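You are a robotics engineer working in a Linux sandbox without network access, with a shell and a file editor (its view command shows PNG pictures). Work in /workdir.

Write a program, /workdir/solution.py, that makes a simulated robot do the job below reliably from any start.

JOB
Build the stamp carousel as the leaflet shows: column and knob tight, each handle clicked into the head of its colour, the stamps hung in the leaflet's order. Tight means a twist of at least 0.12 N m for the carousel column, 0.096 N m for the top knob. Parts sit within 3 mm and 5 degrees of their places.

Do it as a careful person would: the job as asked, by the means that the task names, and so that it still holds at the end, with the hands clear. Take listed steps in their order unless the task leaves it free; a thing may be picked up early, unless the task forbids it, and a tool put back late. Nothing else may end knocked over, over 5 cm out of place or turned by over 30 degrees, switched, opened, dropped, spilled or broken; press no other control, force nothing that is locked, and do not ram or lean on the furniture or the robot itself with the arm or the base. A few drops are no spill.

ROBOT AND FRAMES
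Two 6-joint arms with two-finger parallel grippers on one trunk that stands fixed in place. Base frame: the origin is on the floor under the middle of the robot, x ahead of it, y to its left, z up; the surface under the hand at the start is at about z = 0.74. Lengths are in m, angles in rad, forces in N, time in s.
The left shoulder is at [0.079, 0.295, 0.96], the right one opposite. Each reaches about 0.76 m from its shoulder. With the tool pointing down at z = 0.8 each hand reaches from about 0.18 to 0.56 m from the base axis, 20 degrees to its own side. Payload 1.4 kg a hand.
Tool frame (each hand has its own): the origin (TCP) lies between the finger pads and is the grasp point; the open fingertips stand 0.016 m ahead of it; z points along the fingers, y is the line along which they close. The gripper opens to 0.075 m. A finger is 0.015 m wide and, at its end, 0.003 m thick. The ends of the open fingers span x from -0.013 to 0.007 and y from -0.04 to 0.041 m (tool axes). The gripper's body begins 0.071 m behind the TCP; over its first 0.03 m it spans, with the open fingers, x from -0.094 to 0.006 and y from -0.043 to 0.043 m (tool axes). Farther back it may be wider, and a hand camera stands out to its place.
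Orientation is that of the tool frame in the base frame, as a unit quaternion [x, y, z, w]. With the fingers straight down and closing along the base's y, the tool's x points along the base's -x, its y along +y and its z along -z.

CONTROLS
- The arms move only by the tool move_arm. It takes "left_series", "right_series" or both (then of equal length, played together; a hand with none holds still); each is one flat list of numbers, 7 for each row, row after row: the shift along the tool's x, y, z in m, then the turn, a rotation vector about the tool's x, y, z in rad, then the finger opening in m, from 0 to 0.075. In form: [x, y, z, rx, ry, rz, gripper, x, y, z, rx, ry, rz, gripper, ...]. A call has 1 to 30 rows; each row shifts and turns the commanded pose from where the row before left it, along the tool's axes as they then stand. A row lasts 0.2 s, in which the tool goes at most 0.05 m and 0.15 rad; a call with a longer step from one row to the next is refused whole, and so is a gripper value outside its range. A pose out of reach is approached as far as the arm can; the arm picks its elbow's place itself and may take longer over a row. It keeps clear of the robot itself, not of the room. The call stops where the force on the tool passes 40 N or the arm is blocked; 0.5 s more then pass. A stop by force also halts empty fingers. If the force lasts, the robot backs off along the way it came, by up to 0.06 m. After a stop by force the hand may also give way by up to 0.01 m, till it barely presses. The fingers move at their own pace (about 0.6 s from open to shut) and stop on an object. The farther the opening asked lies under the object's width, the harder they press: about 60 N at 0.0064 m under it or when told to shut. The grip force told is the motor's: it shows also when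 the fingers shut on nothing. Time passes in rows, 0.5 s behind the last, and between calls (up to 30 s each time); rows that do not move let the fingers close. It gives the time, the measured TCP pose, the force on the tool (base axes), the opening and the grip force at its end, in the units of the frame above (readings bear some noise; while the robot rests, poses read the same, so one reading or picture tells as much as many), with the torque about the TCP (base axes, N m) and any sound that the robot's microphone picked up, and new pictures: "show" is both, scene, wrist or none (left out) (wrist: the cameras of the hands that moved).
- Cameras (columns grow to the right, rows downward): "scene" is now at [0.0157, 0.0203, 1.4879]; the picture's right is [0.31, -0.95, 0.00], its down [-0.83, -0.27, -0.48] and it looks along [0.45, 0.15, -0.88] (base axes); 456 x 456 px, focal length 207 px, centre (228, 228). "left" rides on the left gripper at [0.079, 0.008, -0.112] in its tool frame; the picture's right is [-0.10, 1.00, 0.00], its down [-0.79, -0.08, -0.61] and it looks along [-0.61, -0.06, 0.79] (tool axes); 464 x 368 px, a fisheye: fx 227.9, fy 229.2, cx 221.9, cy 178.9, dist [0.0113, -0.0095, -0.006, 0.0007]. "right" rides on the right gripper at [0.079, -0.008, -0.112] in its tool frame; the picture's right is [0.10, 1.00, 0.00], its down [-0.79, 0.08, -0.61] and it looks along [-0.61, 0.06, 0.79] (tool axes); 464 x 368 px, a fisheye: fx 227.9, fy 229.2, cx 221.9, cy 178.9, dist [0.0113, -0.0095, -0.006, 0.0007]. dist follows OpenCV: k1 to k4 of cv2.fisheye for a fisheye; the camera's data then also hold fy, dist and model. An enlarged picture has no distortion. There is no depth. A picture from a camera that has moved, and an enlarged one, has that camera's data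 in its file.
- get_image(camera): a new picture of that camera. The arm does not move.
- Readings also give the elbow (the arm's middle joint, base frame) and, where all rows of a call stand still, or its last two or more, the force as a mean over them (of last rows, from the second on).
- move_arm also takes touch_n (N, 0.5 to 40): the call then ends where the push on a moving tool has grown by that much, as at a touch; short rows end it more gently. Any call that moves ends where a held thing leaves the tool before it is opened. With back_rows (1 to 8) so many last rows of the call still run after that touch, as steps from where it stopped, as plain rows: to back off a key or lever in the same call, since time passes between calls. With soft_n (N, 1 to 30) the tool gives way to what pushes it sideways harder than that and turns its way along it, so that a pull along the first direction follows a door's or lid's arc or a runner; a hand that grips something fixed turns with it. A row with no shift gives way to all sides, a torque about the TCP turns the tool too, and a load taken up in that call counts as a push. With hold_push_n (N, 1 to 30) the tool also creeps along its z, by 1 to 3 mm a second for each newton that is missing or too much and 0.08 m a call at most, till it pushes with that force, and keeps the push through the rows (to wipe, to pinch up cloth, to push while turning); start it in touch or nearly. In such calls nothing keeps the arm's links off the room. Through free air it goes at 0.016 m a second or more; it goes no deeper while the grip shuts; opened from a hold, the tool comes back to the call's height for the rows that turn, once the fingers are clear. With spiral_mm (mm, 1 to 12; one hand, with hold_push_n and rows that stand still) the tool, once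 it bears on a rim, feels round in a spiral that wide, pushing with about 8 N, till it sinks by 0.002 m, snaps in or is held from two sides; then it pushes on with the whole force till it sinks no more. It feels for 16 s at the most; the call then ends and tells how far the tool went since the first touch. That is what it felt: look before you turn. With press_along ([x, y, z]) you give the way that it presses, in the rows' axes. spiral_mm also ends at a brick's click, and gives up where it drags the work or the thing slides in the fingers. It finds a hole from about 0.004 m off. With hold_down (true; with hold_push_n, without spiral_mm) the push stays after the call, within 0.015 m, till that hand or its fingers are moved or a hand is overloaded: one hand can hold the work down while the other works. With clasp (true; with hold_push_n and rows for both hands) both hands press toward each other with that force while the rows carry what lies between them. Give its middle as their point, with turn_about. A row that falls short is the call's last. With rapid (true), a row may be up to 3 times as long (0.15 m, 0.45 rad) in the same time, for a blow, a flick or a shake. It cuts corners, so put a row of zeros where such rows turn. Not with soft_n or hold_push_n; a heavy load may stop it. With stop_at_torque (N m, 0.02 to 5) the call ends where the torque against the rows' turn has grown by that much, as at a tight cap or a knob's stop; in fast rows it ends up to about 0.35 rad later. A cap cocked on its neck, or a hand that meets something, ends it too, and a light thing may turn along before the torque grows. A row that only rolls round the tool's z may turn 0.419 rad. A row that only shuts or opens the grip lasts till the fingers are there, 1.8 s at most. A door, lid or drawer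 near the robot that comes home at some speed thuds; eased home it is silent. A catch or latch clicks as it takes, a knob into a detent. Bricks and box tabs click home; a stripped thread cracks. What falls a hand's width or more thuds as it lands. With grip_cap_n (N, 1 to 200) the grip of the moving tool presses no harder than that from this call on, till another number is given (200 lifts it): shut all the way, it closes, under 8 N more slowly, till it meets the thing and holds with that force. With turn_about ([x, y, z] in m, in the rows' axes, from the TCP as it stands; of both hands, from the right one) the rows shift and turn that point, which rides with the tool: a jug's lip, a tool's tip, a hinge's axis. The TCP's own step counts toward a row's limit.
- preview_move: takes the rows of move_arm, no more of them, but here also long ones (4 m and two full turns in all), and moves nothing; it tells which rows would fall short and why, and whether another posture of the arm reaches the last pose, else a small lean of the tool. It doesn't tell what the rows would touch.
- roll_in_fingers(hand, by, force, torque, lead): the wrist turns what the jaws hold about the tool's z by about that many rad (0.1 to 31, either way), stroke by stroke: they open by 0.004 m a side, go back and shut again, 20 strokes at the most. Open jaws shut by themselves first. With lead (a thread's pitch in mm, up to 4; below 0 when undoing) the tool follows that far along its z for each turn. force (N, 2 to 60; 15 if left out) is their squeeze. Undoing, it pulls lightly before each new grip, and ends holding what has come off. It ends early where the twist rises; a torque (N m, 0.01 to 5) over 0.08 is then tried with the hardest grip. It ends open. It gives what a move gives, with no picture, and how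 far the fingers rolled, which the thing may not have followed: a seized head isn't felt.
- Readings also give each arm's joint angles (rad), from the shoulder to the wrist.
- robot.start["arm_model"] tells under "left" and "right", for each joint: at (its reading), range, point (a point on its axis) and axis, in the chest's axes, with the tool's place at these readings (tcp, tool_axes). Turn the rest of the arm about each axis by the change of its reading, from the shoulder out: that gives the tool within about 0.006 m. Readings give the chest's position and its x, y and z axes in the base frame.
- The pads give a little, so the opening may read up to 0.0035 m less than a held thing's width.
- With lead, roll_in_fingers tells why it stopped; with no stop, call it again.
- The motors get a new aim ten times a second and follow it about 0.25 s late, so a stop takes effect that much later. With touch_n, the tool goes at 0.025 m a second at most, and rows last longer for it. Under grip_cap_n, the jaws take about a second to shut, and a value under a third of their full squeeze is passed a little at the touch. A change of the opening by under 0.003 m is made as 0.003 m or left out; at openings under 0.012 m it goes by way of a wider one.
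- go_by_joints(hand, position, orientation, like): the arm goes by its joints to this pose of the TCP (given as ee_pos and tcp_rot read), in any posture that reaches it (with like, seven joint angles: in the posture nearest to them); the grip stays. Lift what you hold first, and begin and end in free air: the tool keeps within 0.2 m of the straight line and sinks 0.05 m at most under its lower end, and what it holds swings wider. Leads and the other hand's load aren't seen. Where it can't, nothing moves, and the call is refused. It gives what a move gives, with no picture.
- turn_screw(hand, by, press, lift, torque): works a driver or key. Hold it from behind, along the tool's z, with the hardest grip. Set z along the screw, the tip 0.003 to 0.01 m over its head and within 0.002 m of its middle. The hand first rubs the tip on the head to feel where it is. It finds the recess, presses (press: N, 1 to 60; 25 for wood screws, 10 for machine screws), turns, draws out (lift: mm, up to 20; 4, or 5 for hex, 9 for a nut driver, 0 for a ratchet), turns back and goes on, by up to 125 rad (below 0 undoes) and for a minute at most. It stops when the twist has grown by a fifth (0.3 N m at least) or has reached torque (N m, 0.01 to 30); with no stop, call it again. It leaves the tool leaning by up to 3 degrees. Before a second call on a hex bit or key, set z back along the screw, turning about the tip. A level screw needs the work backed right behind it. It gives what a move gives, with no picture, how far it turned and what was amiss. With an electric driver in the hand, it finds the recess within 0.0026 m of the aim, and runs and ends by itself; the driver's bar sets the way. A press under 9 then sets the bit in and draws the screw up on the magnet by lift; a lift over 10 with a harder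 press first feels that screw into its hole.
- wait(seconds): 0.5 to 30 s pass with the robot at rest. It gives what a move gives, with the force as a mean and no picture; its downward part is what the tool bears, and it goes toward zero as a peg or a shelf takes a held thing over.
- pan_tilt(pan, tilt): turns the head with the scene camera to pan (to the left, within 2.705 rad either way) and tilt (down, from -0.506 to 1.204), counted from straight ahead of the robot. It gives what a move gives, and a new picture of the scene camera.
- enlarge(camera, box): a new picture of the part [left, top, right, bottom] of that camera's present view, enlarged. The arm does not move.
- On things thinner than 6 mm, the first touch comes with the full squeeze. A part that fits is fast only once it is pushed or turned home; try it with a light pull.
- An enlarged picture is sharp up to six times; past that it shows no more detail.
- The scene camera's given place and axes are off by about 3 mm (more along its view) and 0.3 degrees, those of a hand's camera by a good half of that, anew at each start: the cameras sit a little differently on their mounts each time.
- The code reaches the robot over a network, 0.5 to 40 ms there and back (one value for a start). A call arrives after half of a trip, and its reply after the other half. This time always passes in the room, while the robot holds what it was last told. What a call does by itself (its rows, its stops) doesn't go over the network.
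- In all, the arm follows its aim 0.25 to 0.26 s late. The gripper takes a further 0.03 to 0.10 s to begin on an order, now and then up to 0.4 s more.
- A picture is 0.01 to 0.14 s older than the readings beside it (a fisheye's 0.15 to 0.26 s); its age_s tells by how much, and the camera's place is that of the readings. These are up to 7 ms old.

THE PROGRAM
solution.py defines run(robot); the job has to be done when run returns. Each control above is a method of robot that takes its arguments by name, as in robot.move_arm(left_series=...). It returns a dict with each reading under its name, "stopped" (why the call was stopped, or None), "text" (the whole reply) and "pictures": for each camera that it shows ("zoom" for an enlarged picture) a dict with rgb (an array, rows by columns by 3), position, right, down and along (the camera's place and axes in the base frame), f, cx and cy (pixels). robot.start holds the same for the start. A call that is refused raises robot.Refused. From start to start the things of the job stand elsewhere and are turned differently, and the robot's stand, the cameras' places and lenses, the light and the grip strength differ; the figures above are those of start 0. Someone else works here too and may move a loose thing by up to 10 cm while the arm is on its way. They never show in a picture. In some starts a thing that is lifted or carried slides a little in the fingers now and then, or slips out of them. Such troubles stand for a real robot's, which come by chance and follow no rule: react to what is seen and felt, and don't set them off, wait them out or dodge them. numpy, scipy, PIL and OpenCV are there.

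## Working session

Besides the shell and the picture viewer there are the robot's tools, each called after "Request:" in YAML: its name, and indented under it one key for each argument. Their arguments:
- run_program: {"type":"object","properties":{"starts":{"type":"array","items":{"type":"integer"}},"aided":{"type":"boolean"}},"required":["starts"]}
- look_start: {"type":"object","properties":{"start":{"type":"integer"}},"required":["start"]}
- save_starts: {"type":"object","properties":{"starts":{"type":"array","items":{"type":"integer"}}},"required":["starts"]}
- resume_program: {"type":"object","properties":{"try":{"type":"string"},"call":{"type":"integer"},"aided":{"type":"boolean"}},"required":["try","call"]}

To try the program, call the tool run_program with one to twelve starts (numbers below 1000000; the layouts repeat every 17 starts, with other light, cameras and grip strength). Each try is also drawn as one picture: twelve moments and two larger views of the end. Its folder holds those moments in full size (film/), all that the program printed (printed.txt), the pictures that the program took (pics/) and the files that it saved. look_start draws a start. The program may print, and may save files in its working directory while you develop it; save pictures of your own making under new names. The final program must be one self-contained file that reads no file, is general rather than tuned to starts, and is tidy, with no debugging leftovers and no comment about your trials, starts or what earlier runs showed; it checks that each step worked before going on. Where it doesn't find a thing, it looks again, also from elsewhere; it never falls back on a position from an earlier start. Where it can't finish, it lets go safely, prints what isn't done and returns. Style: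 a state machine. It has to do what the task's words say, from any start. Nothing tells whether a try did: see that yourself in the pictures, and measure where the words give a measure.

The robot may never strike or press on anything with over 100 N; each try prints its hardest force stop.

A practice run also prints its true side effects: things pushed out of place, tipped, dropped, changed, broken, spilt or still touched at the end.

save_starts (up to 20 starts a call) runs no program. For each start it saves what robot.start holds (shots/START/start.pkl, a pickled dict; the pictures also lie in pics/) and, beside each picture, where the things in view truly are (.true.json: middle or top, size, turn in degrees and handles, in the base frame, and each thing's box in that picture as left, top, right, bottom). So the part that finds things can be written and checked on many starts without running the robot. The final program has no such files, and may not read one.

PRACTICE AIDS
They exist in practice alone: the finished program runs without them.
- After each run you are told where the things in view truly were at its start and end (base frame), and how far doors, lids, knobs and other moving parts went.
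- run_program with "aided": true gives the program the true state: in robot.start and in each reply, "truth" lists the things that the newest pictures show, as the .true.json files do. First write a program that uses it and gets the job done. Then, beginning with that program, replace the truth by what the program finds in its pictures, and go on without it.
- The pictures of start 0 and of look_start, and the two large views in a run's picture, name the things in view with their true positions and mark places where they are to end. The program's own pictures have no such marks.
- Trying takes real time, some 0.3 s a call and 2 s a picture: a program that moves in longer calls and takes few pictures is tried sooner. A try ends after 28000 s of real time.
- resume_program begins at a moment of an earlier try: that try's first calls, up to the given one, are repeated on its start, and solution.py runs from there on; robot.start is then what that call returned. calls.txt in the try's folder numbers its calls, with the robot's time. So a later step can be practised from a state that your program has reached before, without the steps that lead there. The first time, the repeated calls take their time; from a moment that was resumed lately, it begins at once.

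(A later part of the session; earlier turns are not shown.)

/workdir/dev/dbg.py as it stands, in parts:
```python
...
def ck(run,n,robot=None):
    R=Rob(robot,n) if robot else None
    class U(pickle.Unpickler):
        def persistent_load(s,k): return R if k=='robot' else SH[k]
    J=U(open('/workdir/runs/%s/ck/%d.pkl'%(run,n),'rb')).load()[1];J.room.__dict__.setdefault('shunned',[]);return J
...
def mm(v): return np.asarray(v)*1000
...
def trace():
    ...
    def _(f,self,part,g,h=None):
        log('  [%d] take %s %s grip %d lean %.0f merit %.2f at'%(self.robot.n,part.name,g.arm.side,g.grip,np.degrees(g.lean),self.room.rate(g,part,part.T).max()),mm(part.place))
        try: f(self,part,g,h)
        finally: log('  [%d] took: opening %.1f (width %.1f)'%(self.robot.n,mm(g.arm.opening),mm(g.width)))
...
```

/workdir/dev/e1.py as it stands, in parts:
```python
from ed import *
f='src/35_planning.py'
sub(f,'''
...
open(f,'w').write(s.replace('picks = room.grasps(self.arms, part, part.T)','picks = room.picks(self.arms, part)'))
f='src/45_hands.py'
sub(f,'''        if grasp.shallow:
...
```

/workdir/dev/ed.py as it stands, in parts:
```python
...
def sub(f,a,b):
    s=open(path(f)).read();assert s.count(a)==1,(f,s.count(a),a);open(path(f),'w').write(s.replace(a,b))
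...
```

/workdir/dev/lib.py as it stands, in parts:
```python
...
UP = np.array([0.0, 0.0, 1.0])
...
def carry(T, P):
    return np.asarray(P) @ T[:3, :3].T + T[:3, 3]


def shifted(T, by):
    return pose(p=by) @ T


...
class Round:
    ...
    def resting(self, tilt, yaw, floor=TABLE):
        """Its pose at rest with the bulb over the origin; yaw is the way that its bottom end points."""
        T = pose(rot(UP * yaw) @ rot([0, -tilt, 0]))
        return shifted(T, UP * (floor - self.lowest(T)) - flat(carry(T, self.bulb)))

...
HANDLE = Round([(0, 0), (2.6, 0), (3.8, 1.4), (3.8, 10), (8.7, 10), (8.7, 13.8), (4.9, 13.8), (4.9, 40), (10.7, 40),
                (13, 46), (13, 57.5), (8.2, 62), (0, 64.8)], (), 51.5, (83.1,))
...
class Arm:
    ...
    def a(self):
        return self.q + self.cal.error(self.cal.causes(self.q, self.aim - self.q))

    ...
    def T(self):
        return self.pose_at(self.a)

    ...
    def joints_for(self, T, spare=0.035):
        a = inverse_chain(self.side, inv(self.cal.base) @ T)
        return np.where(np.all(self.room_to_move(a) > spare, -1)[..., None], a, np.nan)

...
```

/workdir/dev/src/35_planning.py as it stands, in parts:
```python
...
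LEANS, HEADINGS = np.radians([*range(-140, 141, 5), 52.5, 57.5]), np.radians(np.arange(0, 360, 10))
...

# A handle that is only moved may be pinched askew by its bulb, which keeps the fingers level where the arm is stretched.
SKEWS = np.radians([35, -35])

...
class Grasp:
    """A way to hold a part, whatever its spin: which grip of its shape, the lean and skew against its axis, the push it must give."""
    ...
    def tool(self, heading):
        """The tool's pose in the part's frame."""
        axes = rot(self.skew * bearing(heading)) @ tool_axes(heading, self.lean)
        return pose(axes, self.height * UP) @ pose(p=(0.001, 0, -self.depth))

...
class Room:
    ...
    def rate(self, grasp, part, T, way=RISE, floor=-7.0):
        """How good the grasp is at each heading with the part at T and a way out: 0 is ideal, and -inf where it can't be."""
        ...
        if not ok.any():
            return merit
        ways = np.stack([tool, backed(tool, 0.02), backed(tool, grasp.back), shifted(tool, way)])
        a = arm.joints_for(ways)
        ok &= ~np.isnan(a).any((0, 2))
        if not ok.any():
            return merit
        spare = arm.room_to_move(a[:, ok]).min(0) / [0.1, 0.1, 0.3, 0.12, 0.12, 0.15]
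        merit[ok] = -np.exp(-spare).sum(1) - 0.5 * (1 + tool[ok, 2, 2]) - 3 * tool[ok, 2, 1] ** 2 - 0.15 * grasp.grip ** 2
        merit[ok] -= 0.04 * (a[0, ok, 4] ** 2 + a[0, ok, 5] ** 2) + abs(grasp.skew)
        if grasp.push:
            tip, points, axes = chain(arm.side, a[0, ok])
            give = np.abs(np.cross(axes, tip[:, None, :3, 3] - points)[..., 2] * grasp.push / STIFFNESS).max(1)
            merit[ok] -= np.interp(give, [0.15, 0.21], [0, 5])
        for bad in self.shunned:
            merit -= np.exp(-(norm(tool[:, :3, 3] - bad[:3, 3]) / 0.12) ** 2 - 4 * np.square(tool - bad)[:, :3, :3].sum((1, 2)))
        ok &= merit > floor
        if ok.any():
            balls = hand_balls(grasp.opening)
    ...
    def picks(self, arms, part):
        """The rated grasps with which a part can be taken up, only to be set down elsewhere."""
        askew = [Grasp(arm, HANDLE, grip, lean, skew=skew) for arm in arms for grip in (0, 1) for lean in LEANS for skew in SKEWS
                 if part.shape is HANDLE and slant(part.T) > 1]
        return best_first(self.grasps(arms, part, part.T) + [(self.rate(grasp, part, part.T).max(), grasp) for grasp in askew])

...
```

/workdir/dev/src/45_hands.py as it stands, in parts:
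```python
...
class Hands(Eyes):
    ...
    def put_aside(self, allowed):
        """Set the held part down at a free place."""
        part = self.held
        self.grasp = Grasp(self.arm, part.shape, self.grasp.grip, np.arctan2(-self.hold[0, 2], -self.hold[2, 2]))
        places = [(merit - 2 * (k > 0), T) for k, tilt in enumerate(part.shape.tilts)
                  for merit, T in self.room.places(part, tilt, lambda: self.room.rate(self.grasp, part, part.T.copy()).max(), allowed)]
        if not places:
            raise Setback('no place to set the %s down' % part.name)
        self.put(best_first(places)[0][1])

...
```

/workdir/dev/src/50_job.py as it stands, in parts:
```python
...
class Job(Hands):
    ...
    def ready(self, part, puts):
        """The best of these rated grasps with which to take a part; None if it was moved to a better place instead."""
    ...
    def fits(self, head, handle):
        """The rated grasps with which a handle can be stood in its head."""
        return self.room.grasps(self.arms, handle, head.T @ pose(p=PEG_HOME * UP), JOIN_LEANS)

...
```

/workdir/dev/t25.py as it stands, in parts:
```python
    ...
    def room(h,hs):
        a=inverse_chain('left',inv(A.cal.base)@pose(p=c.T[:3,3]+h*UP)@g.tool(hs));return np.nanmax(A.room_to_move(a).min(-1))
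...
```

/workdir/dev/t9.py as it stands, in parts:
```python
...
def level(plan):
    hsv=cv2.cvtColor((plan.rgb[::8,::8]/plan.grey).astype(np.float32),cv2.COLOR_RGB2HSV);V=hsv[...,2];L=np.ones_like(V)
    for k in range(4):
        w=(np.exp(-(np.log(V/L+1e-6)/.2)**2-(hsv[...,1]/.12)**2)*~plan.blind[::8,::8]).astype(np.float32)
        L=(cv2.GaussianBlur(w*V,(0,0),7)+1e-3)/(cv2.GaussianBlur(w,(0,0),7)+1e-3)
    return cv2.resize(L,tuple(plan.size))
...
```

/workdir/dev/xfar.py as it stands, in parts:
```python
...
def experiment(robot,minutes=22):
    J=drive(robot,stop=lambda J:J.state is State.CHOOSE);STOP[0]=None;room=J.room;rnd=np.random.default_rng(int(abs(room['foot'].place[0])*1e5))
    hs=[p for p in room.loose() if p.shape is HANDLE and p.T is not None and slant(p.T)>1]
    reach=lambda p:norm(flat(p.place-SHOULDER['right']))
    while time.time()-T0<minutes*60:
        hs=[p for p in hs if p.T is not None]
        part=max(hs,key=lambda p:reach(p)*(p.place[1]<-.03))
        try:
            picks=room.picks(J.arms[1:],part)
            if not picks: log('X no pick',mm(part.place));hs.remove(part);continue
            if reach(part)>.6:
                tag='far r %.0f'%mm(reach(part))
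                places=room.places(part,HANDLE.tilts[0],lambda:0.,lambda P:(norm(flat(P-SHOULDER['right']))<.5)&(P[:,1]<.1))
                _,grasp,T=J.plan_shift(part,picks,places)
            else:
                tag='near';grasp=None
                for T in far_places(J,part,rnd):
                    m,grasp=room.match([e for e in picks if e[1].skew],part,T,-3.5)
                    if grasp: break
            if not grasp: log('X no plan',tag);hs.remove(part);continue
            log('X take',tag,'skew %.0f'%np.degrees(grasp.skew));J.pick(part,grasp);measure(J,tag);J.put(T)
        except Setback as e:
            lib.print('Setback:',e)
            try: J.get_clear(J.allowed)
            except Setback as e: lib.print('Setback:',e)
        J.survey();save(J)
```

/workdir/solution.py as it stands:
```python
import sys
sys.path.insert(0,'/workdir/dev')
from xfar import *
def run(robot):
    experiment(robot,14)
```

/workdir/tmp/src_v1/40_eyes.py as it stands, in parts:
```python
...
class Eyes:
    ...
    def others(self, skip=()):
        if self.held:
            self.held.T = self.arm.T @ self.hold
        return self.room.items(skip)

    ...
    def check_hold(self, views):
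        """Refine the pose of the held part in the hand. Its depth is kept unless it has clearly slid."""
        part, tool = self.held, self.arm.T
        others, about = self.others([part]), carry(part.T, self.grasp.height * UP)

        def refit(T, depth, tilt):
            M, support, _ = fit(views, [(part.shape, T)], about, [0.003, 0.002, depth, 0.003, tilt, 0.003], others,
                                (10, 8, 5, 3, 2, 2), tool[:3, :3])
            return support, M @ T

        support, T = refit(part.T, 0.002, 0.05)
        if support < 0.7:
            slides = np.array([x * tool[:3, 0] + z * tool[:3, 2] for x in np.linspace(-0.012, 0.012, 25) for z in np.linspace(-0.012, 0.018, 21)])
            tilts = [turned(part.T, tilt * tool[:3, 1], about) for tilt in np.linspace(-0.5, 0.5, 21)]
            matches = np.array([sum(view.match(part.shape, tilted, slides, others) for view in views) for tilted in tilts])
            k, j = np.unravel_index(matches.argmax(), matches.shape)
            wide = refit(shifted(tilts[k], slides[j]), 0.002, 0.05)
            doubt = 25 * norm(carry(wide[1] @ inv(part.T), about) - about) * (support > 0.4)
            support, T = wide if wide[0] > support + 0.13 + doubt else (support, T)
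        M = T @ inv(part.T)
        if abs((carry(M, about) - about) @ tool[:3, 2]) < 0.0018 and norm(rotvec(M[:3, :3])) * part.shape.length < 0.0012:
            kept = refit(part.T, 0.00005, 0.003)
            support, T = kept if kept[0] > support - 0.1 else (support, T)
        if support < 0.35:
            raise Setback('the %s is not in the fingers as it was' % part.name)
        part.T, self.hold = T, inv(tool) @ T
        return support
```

```bash
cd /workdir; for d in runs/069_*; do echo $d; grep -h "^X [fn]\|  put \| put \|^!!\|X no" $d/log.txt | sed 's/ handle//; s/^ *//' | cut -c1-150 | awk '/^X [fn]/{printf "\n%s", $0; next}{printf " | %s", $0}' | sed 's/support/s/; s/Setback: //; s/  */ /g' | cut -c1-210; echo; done
```

```text
runs/069_start105

X far r 674 skew 0 open 25.1 s 0.85 shift [-0.3 0.1 -1.1] axis [-80.8 2.1 58.8] was [-81.6 0. 57.8] | [66] put green at [457.4 16.2 753.6]
X near skew 35 open 28.1 s 0.88 shift [ 0.4 -0.1 -1. ] axis [-67.4 56.4 47.7] was [-67.5 56.5 47.5] | [95] put red at [ 722. -293.8 753.6] | !! [102] the red did not stay where it was put
X near skew -35 open 27.9 s 0.86 shift [ 0.5 0.3 -1.6] axis [-58.8 -56.4 58. ] was [-57.5 -58.1 57.5] | [123] put orange at [ 729.9 -287.6 753.6] | !! [130] the orange did not stay where it was put
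X near skew 35 open 27.9 s 0.83 shift [ 1. 0.4 -1.6] axis [-71.2 56.5 41.7] was [-71.1 56.9 41.3] | [153] put blue at [ 698.2 -208.7 753.6]
X far r 637 skew 0 open 26.9 s 0.46 shift [-1.4 0.7 0.1] axis [-78.3 3.4 62.2] was [-76.8 0. 64.1] | [182] put blue at [ 403.9 -152.2 753.6]
X near skew 35 open 28.2 s 0.80 shift [ 0.9 0.3 -1.3] axis [-70.2 57.9 41.5] was [-70.7 57.3 41.6] | [213] put blue at [ 733.3 -297.8 753.6] | !! [221] the blue did not stay where it was put
X near skew 35 open 27.9 s 0.83 shift [ 1.1 0.1 -2.5] axis [-62.7 57.4 52.6] was [-62.8 57.3 52.6] | [245] put yellow at [ 708.5 -182.8 753.6]
X far r 649 skew 35 open 27.9 s 0.87 shift [ 0.3 0. -1. ] axis [-63.3 56.1 53.3] was [-63.1 57.2 52.5] | [273] put yellow at [ 378. -126.3 753.6]
X near skew 35 open 28.1 s 0.77 shift [ 1.3 -0.5 -1.2] axis [-57.5 55.6 60. ] was [-57.7 57.1 58.4] | [301] put yellow at [ 729.7 -201.1 753.6]
X far r 677 skew 0 open 25.1 s 0.86 shift [-0.8 0.2 -0.7] axis [-78. 0.7 62.6] was [-76.7 -0. 64.2] | [332] put yellow at [ 403.9 -152.2 753.6]
X near skew -35 open 28.1 s 0.95 shift [ 0.7 0.3 -2.8] axis [ 46.9 -56.1 -68.2] was [ 47.1 -57.5 -66.9] | [358] put yellow at [ 711.7 -161. 753.6]

runs/069_start74

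X far r 690 skew 35 open 28.2 s 0.87 shift [ 1. 0.5 -2.1] axis [-77.4 56.6 28.5] was [-77.1 57.4 27.7] | [66] put blue at [460.3 -38.4 753.6]
X near skew -35 open 28.5 s 0.82 shift [ 0.9 0.4 -3.1] axis [-60.6 -55.1 57.4] was [-57.6 -57.9 57.7] | [95] put orange at [ 719.8 -243.6 753.6] | !! [102] the orange did not stay where it was put
X near skew -35 open 28.2 s 0.80 shift [ 1.2 -0.4 -2.4] axis [-74.1 -56.9 35.7] was [-73.7 -57.8 35. ] | [124] put blue at [ 724.7 -196.9 753.6]
X far r 674 skew -35 open 28.2 s 0.80 shift [ 1. -0.4 -2.1] axis [-73.8 -57.8 34.9] was [-73.7 -58.2 34.4] | [159] put blue at [469.8 -54.8 753.6]
X near skew 35 open 28.2 s 0.83 shift [ 0.2 0. -2.1] axis [-71.2 56.2 42.1] was [-70.9 57.1 41.4] | [189] put blue at [ 711.5 -119.5 753.6]
X far r 675 skew 35 open 27.9 s 0.84 shift [ 0.6 -0.4 -1.4] axis [-63.4 56. 53.3] was [-62.6 57.2 53. ] | [217] put blue at [467.3 -45.3 753.6]
X near skew -35 open 28.2 s 0.82 shift [ 0.9 0.2 -2. ] axis [-68.1 -55.7 47.6] was [-67.4 -57. 47. ] | [246] put blue at [ 709.3 -259.8 753.6] | !! [254] the blue did not stay where it was put
X near skew 35 open 28.2 s 0.80 shift [ 0.9 -0.6 -2.1] axis [ 47.9 55.4 -68.1] was [ 46.9 57.3 -67.2] | [275] put red at [ 703. -182.1 753.6]
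X far r 653 skew 0 open 25.1 s 0.90 shift [ 0.3 -0.1 -1. ] axis [ 67.7 -5.4 -73.4] was [ 64.3 -0. -76.6] | [304] put red at [ 424.4 -115.3 753.6]
X near skew 35 open 28.5 s 0.76 shift [ 0.9 -0.4 -1.9] axis [ 47.7 56.7 -67.2] was [ 47.2 57.5 -66.9] | [335] put red at [ 735.2 -182.4 753.6]
X far r 681 skew 35 open 28.2 s 0.78 shift [ 1.3 -0.1 -2.5] axis [ 52.6 41.1 -74.5] was [ 47.2 57.4 -66.9] | [362] put red at [ 431.4 -108.4 753.6]

runs/069_start75

X far r 646 skew 35 open 28.1 s 0.81 shift [ 1.1 0.2 -2.8] axis [ 60.6 55.8 -56.7] was [ 58.1 57.3 -57.7] | [65] put purple at [355.1 2.6 753.6]
X near skew -35 open 28.1 s 0.98 shift [ 1.7 0.3 -2.8] axis [ 42.3 -54.1 -72.7] was [ 41.4 -57.1 -70.8] | [96] put orange at [ 703.3 -237. 753.6] | !! [104] the orange did not stay where it was put
X near skew 35 open 28.2 s 0.78 shift [-0.2 -0.4 -0.1] axis [ 53. 56.6 -63.2] was [ 53.1 57. -62.7] | [126] put blue at [ 735.7 -288.4 753.6] | !! [134] the blue did not stay where it was put
X near skew 35 open 28.1 s 0.97 shift [ 1.4 -0.5 -3. ] axis [ 49.3 42. -76.2] was [ 40.6 57.5 -71. ] | [159] put red at [692.4 -84.7 753.6]
X far r 667 skew 0 open 25.2 s 0.93 shift [ 0.1 0.3 -1.2] axis [ 62.8 -3.3 -77.8] was [ 63. -0. -77.7] | [188] put red at [412.5 -28. 753.6]
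X near skew -35 open 27.9 s 0.85 shift [ 1.6 -0.2 -2.1] axis [ 52. -39.5 -75.7] was [ 47.2 -57.3 -67. ] | [218] put red at [ 707.8 -230.5 753.6]
X far r 655 skew 0 open 25.2 s 1.00 shift [ 0.9 -0.2 -1.6] axis [ 56.5 -1.6 -82.5] was [ 57. 0. -82.1] | [249] put red at [412.5 -28. 753.6]
X near skew -35 open 28.3 s 0.85 shift [ 0.3 -1. -0.8] axis [ 53.6 -23.3 -81.1] was [ 47.4 -57.1 -67.1] | [278] put red at [665.3 -76.7 753.6]
X far r 650 skew 0 open 25.4 s 0.96 shift [ 0.5 -0.1 -1.8] axis [ 55.9 -0.9 -82.9] was [ 57.1 -0. -82.1] | [309] put red at [412.5 -28. 753.6]
X near skew -35 open 28.2 s 0.92 shift [ 0.4 0. -0.8] axis [ 51.5 -41.2 -75.1] was [ 47.6 -57.2 -66.8] | [340] put red at [ 724.3 -290.2 753.6] | !! [349] the red did not stay where it was put
X far r 654 skew 0 open 25.2 s 0.88 shift [ 1.2 -0. -3.1] axis [-76.6 0.3 64.3] was [-76.4 -0. 64.5] | [376] put yellow at [450.4 -28. 753.6]

runs/069_start78

X far r 671 skew 35 open 27.8 s 0.83 shift [-0.4 0.4 -1.2] axis [-69.6 59.5 40.3] was [-70.7 57.4 41.2] | [61] put yellow at [323.1 95.6 753.6]
X far r 600 skew 0 open 25.2 s 0.89 shift [ 1.1 0.2 -2.8] axis [-86.2 0.5 50.7] was [-86.6 0. 49.9] | [87] put orange at [393.6 -47. 753.6]
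X near skew 35 open 28.0 s 0.83 shift [ 1.2 -0.1 -2.3] axis [-59.3 54.9 59. ] was [-58. 57.2 58. ] | [118] put orange at [ 705.5 -276.6 753.6] | !! [126] the orange did not stay where it was put
X near skew 35 open 28.4 s 0.88 shift [ 1.9 -0.9 -3.2] axis [ 56.4 43. -70.5] was [ 52.2 57.4 -63. ] | [147] put purple at [ 726.6 -222.4 753.6]
X far r 675 skew 35 open 28.4 s 0.67 shift [ 1.4 -1.5 -0.6] axis [ 57.6 -3.9 -81.7] was [ 47.5 57. -67.1] | [174] put purple at [303.6 -99.8 753.6]
X near skew 35 open 27.8 s 0.82 shift [ 0.5 -0.5 -0.9] axis [ 52.9 56.4 -63.5] was [ 52.7 57.1 -62.9] | [204] put purple at [ 728.2 -291.8 753.6] | !! [212] the purple did not stay where it was put | !! [226] S
X no plan near
X near skew -35 open 28.2 s 0.88 shift [ 0.6 0.4 -0.9] axis [-68. -55.9 47.4] was [-67.4 -57.3 46.6] | [266] put yellow at [ 739. -229. 753.6]
X far r 675 skew -35 open 28.0 s 0.82 shift [-0.6 0.5 0.2] axis [-59.6 -54.7 58.9] was [-57.8 -57. 58.4] | [299] put yellow at [332.6 93. 753.6]
X near skew 35 open 27.8 s 0.85 shift [ 0.4 0.4 -1.5] axis [-77. 56.9 28.9] was [-76.9 57.6 27.9] | [330] put yellow at [ 712.1 -259.6 753.6] | !! [338] the yellow did not stay where it was put
X near skew -35 open 28.0 s 0.84 shift [ 0.9 0.6 -1.1] axis [ 47.6 -55.6 -68.2] was [ 46.7 -57.7 -67. ] | [363] put green at [ 708.5 -158. 753.6]

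runs/069_start84

X far r 630 skew -35 open 28.2 s 0.88 shift [ 0.7 -0.5 -2.7] axis [ 59.5 -48.3 -64.2] was [ 57.6 -58.1 -57.5] | [65] put orange at [ 332. -128.4 753.6]
X near skew -35 open 28.0 s 0.82 shift [ 1.1 0.2 -4. ] axis [-58.9 -55.7 58.6] was [-57.3 -57.6 58.3] | [94] put yellow at [ 731.5 -216.1 753.6] | !! [102] the yellow did not stay where it was put
X far r 654 skew 0 open 25.3 s 0.89 shift [ 1.5 -0. -3. ] axis [-75.8 -0.4 65.3] was [-76.2 0. 64.7] | [125] put yellow at [378.9 47.5 753.6]
X near skew -35 open 28.2 s 0.78 shift [ 0.6 0.1 -2. ] axis [-64.1 -55.4 53.2] was [-62.9 -57.3 52.6] | [155] put green at [ 715.2 -214.6 753.6]
X far r 664 skew 0 open 25.3 s 0.91 shift [ 1.5 0.1 -3.4] axis [-76. -0. 65.] was [-76.1 -0. 64.9] | [184] put green at [411.5 -52. 753.6]
X near skew -35 open 28.2 s 0.88 shift [ 1.3 0.2 -2. ] axis [-58.4 -55.9 58.9] was [-57.7 -57. 58.5] | [211] put green at [ 730.4 -207.9 753.6] | !! [239] the hand is held off the green
X far r 677 skew 0 open 25.3 s 0.95 shift [ 0.5 0. -2.1] axis [-76.4 0.7 64.5] was [-76.3 0. 64.6] | [264] put green at [411.5 -52. 753.6]
X near skew 35 open 28.2 s 0.81 shift [ 1.7 -0.2 -3. ] axis [-67.1 57. 47.5] was [-67.2 56.9 47.4] | [293] put green at [ 707.8 -279.2 753.6] | !! [300] the green did not stay where it was put
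X near skew -35 open 28.2 s 0.81 shift [ 2. 0.2 -1.9] axis [ 52.4 -55.9 -64.3] was [ 52.2 -57.3 -63.3] | [324] put orange at [ 738.9 -262.8 753.6]
X far r 680 skew -35 open 28.2 s 0.90 shift [ 1.4 -0.3 -2.9] axis [ 55.2 -43.6 -71.1] was [ 52.3 -57.5 -63. ] | [351] put orange at [402. -68.4 753.6]
X near skew -35 open 28.2 s 0.82 shift [ 0.7 -0.2 -2.3] axis [-71.1 -57.5 40.5] was [-70.9 -58.2 39.7] | [378] put orange at [ 734.8 -246.4 753.6]

runs/069_start86

X far r 673 skew -35 open 28.1 s 0.85 shift [-0.3 -0.3 -1.4] axis [-74.1 -58.2 33.5] was [-74.6 -57.2 34.2] | [64] put green at [ 446.6 -285.1 753.6]
X no plan near
X near skew -35 open 28.1 s 0.79 shift [ 1.1 -0.4 -2. ] axis [-73.6 -57.3 36. ] was [-73.7 -57.6 35.4] | [93] put green at [ 727.8 -286. 753.6] | !! [98] the right arm stopped: stopped in row 8 (right hand): th
X near skew 35 open 28.1 s 0.79 shift [ 1.2 -0.1 -2. ] axis [-67.9 55.8 47.8] was [-67.1 57.4 47. ] | [129] put green at [ 716.1 -278.9 753.6]
X far r 657 skew 0 open 25.2 s 0.88 shift [-0.2 -0. -1. ] axis [-81.4 0.8 58.1] was [-82.1 -0. 57.2] | [155] put green at [ 446.6 -285.1 753.6]
X near skew -35 open 28.1 s 0.83 shift [ 1.9 0.3 -2.1] axis [ 46.7 -55.5 -68.8] was [ 46.9 -57.4 -67.1] | [181] put green at [ 711.2 -225.2 753.6]
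X far r 657 skew 0 open 25.2 s 1.00 shift [-0. -0.5 -1.9] axis [ 60.4 2. -79.6] was [ 63.7 0. -77.1] | [210] put green at [ 427.7 -285.1 753.6]
X near skew 35 open 28.1 s 0.81 shift [ 1.2 -0.3 -3. ] axis [ 68.6 43.8 -58.2] was [ 62.6 57.5 -52.7] | [239] put green at [ 725.2 -232.2 753.6]
X far r 669 skew 0 open 24.8 s 1.00 shift [ 0.7 -0.3 -2.2] axis [ 60.2 1.2 -79.8] was [ 63.5 0. -77.3] | [269] put green at [ 427.7 -285.1 753.6]
X near skew 35 open 28.1 s 0.78 shift [ 1.9 -0.1 -2.6] axis [ 62.7 56.3 -53.8] was [ 62.7 57.2 -53. ] | [299] put green at [ 703.8 -272.5 753.6]
X far r 644 skew 35 open 28.1 s 0.86 shift [ 0.8 -0.1 -1.5] axis [ 58.5 56.7 -58. ] was [ 58.2 58. -57. ] | [333] put green at [ 437.1 -249.8 753.6]
X near skew 35 open 28.1 s 0.91 shift [ 0.9 -0.4 -2.3] axis [ 52.5 56.2 -63.9] was [ 52.2 58. -62.5] | [362] put green at [ 701.7 -208.7 753.6]
```

View /workdir/runs/069_start75/film.png

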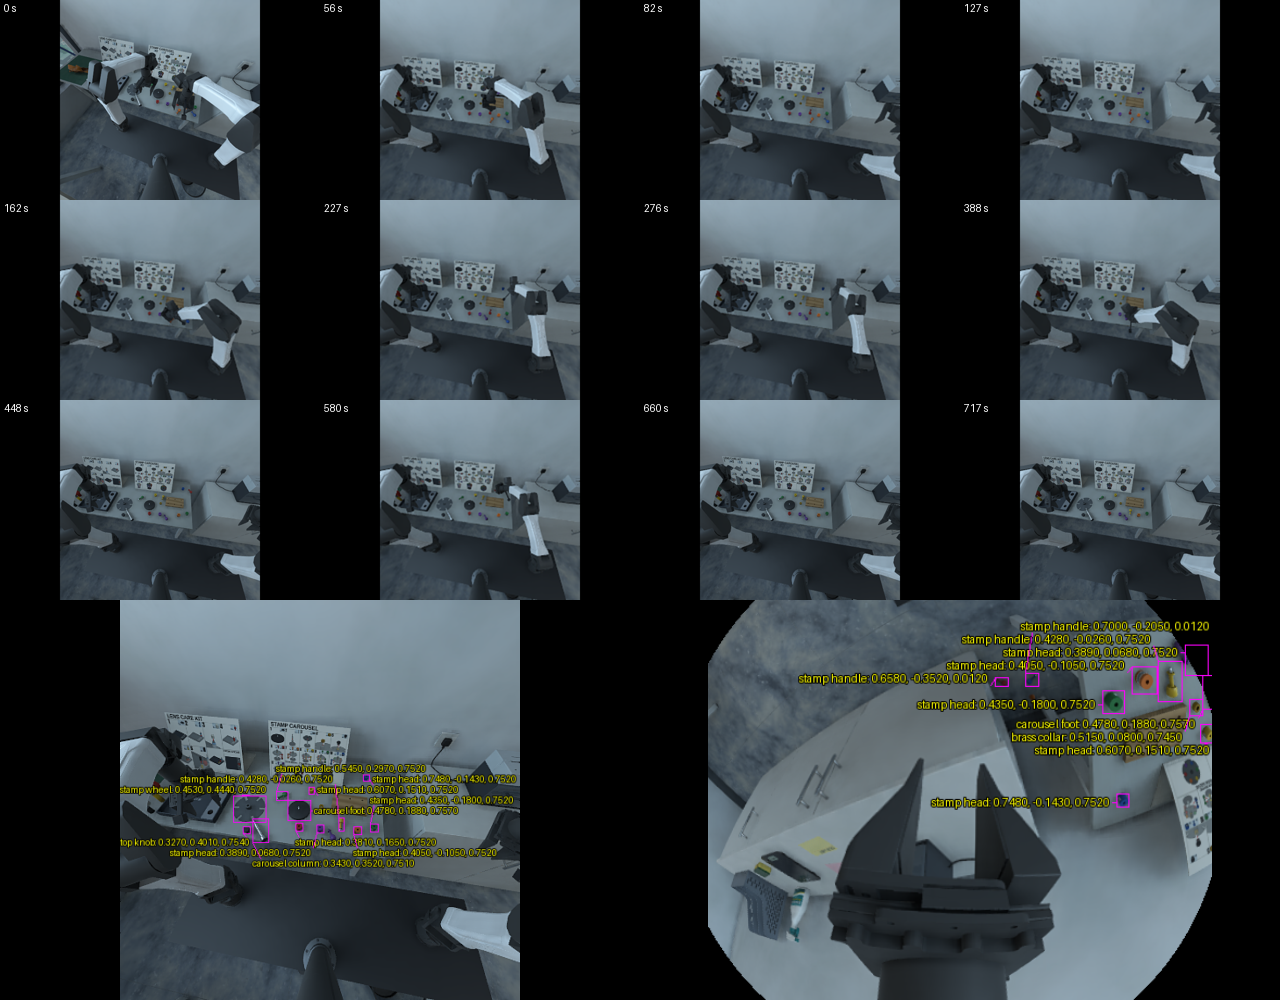

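```bash
cd /workdir/dev; grep -c "^X [fn].* skew -\?35" ../runs/069_*/log.txt | awk -F: '{s+=$2}END{print s" skewed takes"}'; cat > e2.py <<'E'
from ed import *
f='src/35_planning.py'
sub(f,'''        merit[ok] = -np.exp(-spare).sum(1) - 0.5 * (1 + tool[ok, 2, 2]) - 3 * tool[ok, 2, 1] ** 2 - 0.15 * grasp.grip ** 2
        merit[ok] -= 0.04 * (a[0, ok, 4] ** 2 + a[0, ok, 5] ** 2) + abs(grasp.skew)
''','''        merit[ok] = -np.exp(-spare).sum(1) - 0.5 * (1 + tool[ok, 2, 2]) - 0.15 * grasp.grip ** 2 - 0.7 * abs(grasp.skew)
        merit[ok] -= 0.04 * (a[0, ok, 4] ** 2 + a[0, ok, 5] ** 2) + np.interp(a[0, ok, 2], [0.6, 1.1], [8, 3]) * tool[ok, 2, 1] ** 2
''')
sub(f,'''# A handle that is only moved may be pinched askew by its bulb, which keeps the fingers level where the arm is stretched.
''','''# A stretched arm holds its height badly, so that its fingers should be level. For that, a handle may be pinched askew by its bulb.
''')
f='src/45_hands.py'
sub(f,'''        self.grasp = Grasp(self.arm, part.shape, self.grasp.grip, np.arctan2(-self.hold[0, 2], -self.hold[2, 2]))
''','''        self.grasp = Grasp(self.arm, part.shape, self.grasp.grip, np.arctan2(-self.hold[0, 2], -self.hold[2, 2]), skew=self.grasp.skew)
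''')
f='src/40_eyes.py'
sub(f,'''        others, about = self.others([part]), carry(part.T, self.grasp.height * UP)
''','''        others, about, sway = self.others([part]), carry(part.T, self.grasp.height * UP), 0.1 if self.grasp.skew else 0.003
''')
sub(f,"[0.003, 0.002, depth, 0.003, tilt, 0.003]","[0.003, 0.002, depth, sway, tilt, sway]")
E
python3 e2.py && python3 build.py && python3 chk.py
sed -i "s/grip %d lean %.0f merit %.2f at'%(self.robot.n,part.name,g.arm.side,g.grip,np.degrees(g.lean),self.room.rate(g,part,part.T).max()),mm(part.place))/grip %d lean %.0f merit %.2f at'%(self.robot.n,part.name,g.arm.side,g.grip,np.degrees(g.lean),self.room.rate(g,part,part.T).max()),mm(part.place),'SKEW' if g.skew else '')/" dbg.py; grep -c SKEW dbg.py
cat > t_skew2.py <<'E'
from dbg import *
for run,n,name in (('063_start69',869,'green'),('063_start73',931,'blue'),('063_start74',859,'blue'),('063_start75',1013,'purple'),('063_start77',924,'blue'),('063_start78',746,'yellow'),('064_start84',645,'orange'),('064_start86',866,'green'),('064_start87',947,'blue'),('064_start88',831,'green'),('064_start90',995,'purple'),('064_start83',546,'orange')):
    J=ck(run,n);room=J.room;p=room[name+' handle'];t=time.process_time()
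    if J.grasp: J.grasp.skew=0.
    got=[]
    J.shift=lambda part,g,T:got.append((g,T))
    head=room[name+' head'];r=J.ready(p,J.fits(head,p))
    g=r or got[0][0]
    m=room.rate(g,p,p.T);T=p.T@g.tool(HEADINGS[m.argmax()])
    print(run,name,'direct' if r else 'shift',g.arm.side,'grip',g.grip,'skew %.0f lean %.0f merit %.2f roll %.2f elbow %.2f'%(np.degrees(g.skew),np.degrees(g.lean),m.max(),T[2,1],g.arm.joints_for(T)[2]),'%.1f s'%(time.process_time()-t))
E
python3 t_skew2.py
python3 - <<'E'
from dbg import *
J=ck('068_start105',894);room=J.room;p=room['green handle']
for x,y,yaw in ((748.8,-114.8,-17),(752.9,-70.3,6.4)):
    p.T=shifted(HANDLE.resting(HANDLE.tilts[0],np.radians(yaw+180)),np.array([x,y,0])/1000)
    print(mm(p.T[:3,2]),[(round(m,2),g.grip,round(np.degrees(g.lean)),round(np.degrees(g.skew))) for m,g in room.picks(J.arms,p)[:4]])
E
```

```text
50 skewed takes
attrs never set set()
longest line 146 lines 2331
1
063_start69 green shift right grip 1 skew -35 lean 115 merit -1.57 roll 0.21 elbow 0.84 10.8 s
063_start73 blue shift right grip 1 skew -35 lean 125 merit -1.24 roll 0.07 elbow 0.89 11.3 s
063_start74 blue shift right grip 0 skew 35 lean 130 merit -1.38 roll -0.07 elbow 0.66 9.2 s
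063_start75 purple shift right grip 1 skew 35 lean -45 merit -1.52 roll 0.21 elbow 0.89 7.9 s
063_start77 blue shift right grip 1 skew -35 lean -50 merit -1.53 roll -0.21 elbow 0.85 9.3 s
063_start78 yellow shift right grip 0 skew 35 lean 130 merit -1.16 roll -0.07 elbow 0.88 9.3 s
064_start84 orange shift right grip 0 skew -35 lean -35 merit -1.29 roll -0.07 elbow 0.71 9.3 s
064_start86 green shift right grip 2 skew 0 lean 130 merit -4.81 roll 0.50 elbow 0.69 9.8 s
064_start87 blue shift right grip 1 skew 0 lean 125 merit -0.99 roll 0.17 elbow 0.81 9.8 s
064_start88 green shift right grip 1 skew -35 lean 125 merit -1.36 roll 0.07 elbow 0.75 7.1 s
064_start90 purple shift right grip 1 skew 0 lean 125 merit -0.70 roll 0.00 elbow 0.95 10.0 s
064_start83 orange shift right grip 0 skew -35 lean -35 merit -0.96 roll -0.07 elbow 1.15 7.6 s
[ 949.4 -290.3  120.1] [(np.float64(-5.04), 3, 125, 0), (np.float64(-5.19), 2, 125, 0)]
[986.6 110.7 120.1] []
```

```bash
cd /workdir; cp dev/wrapper.txt solution.py
```

```text
(no output)
```

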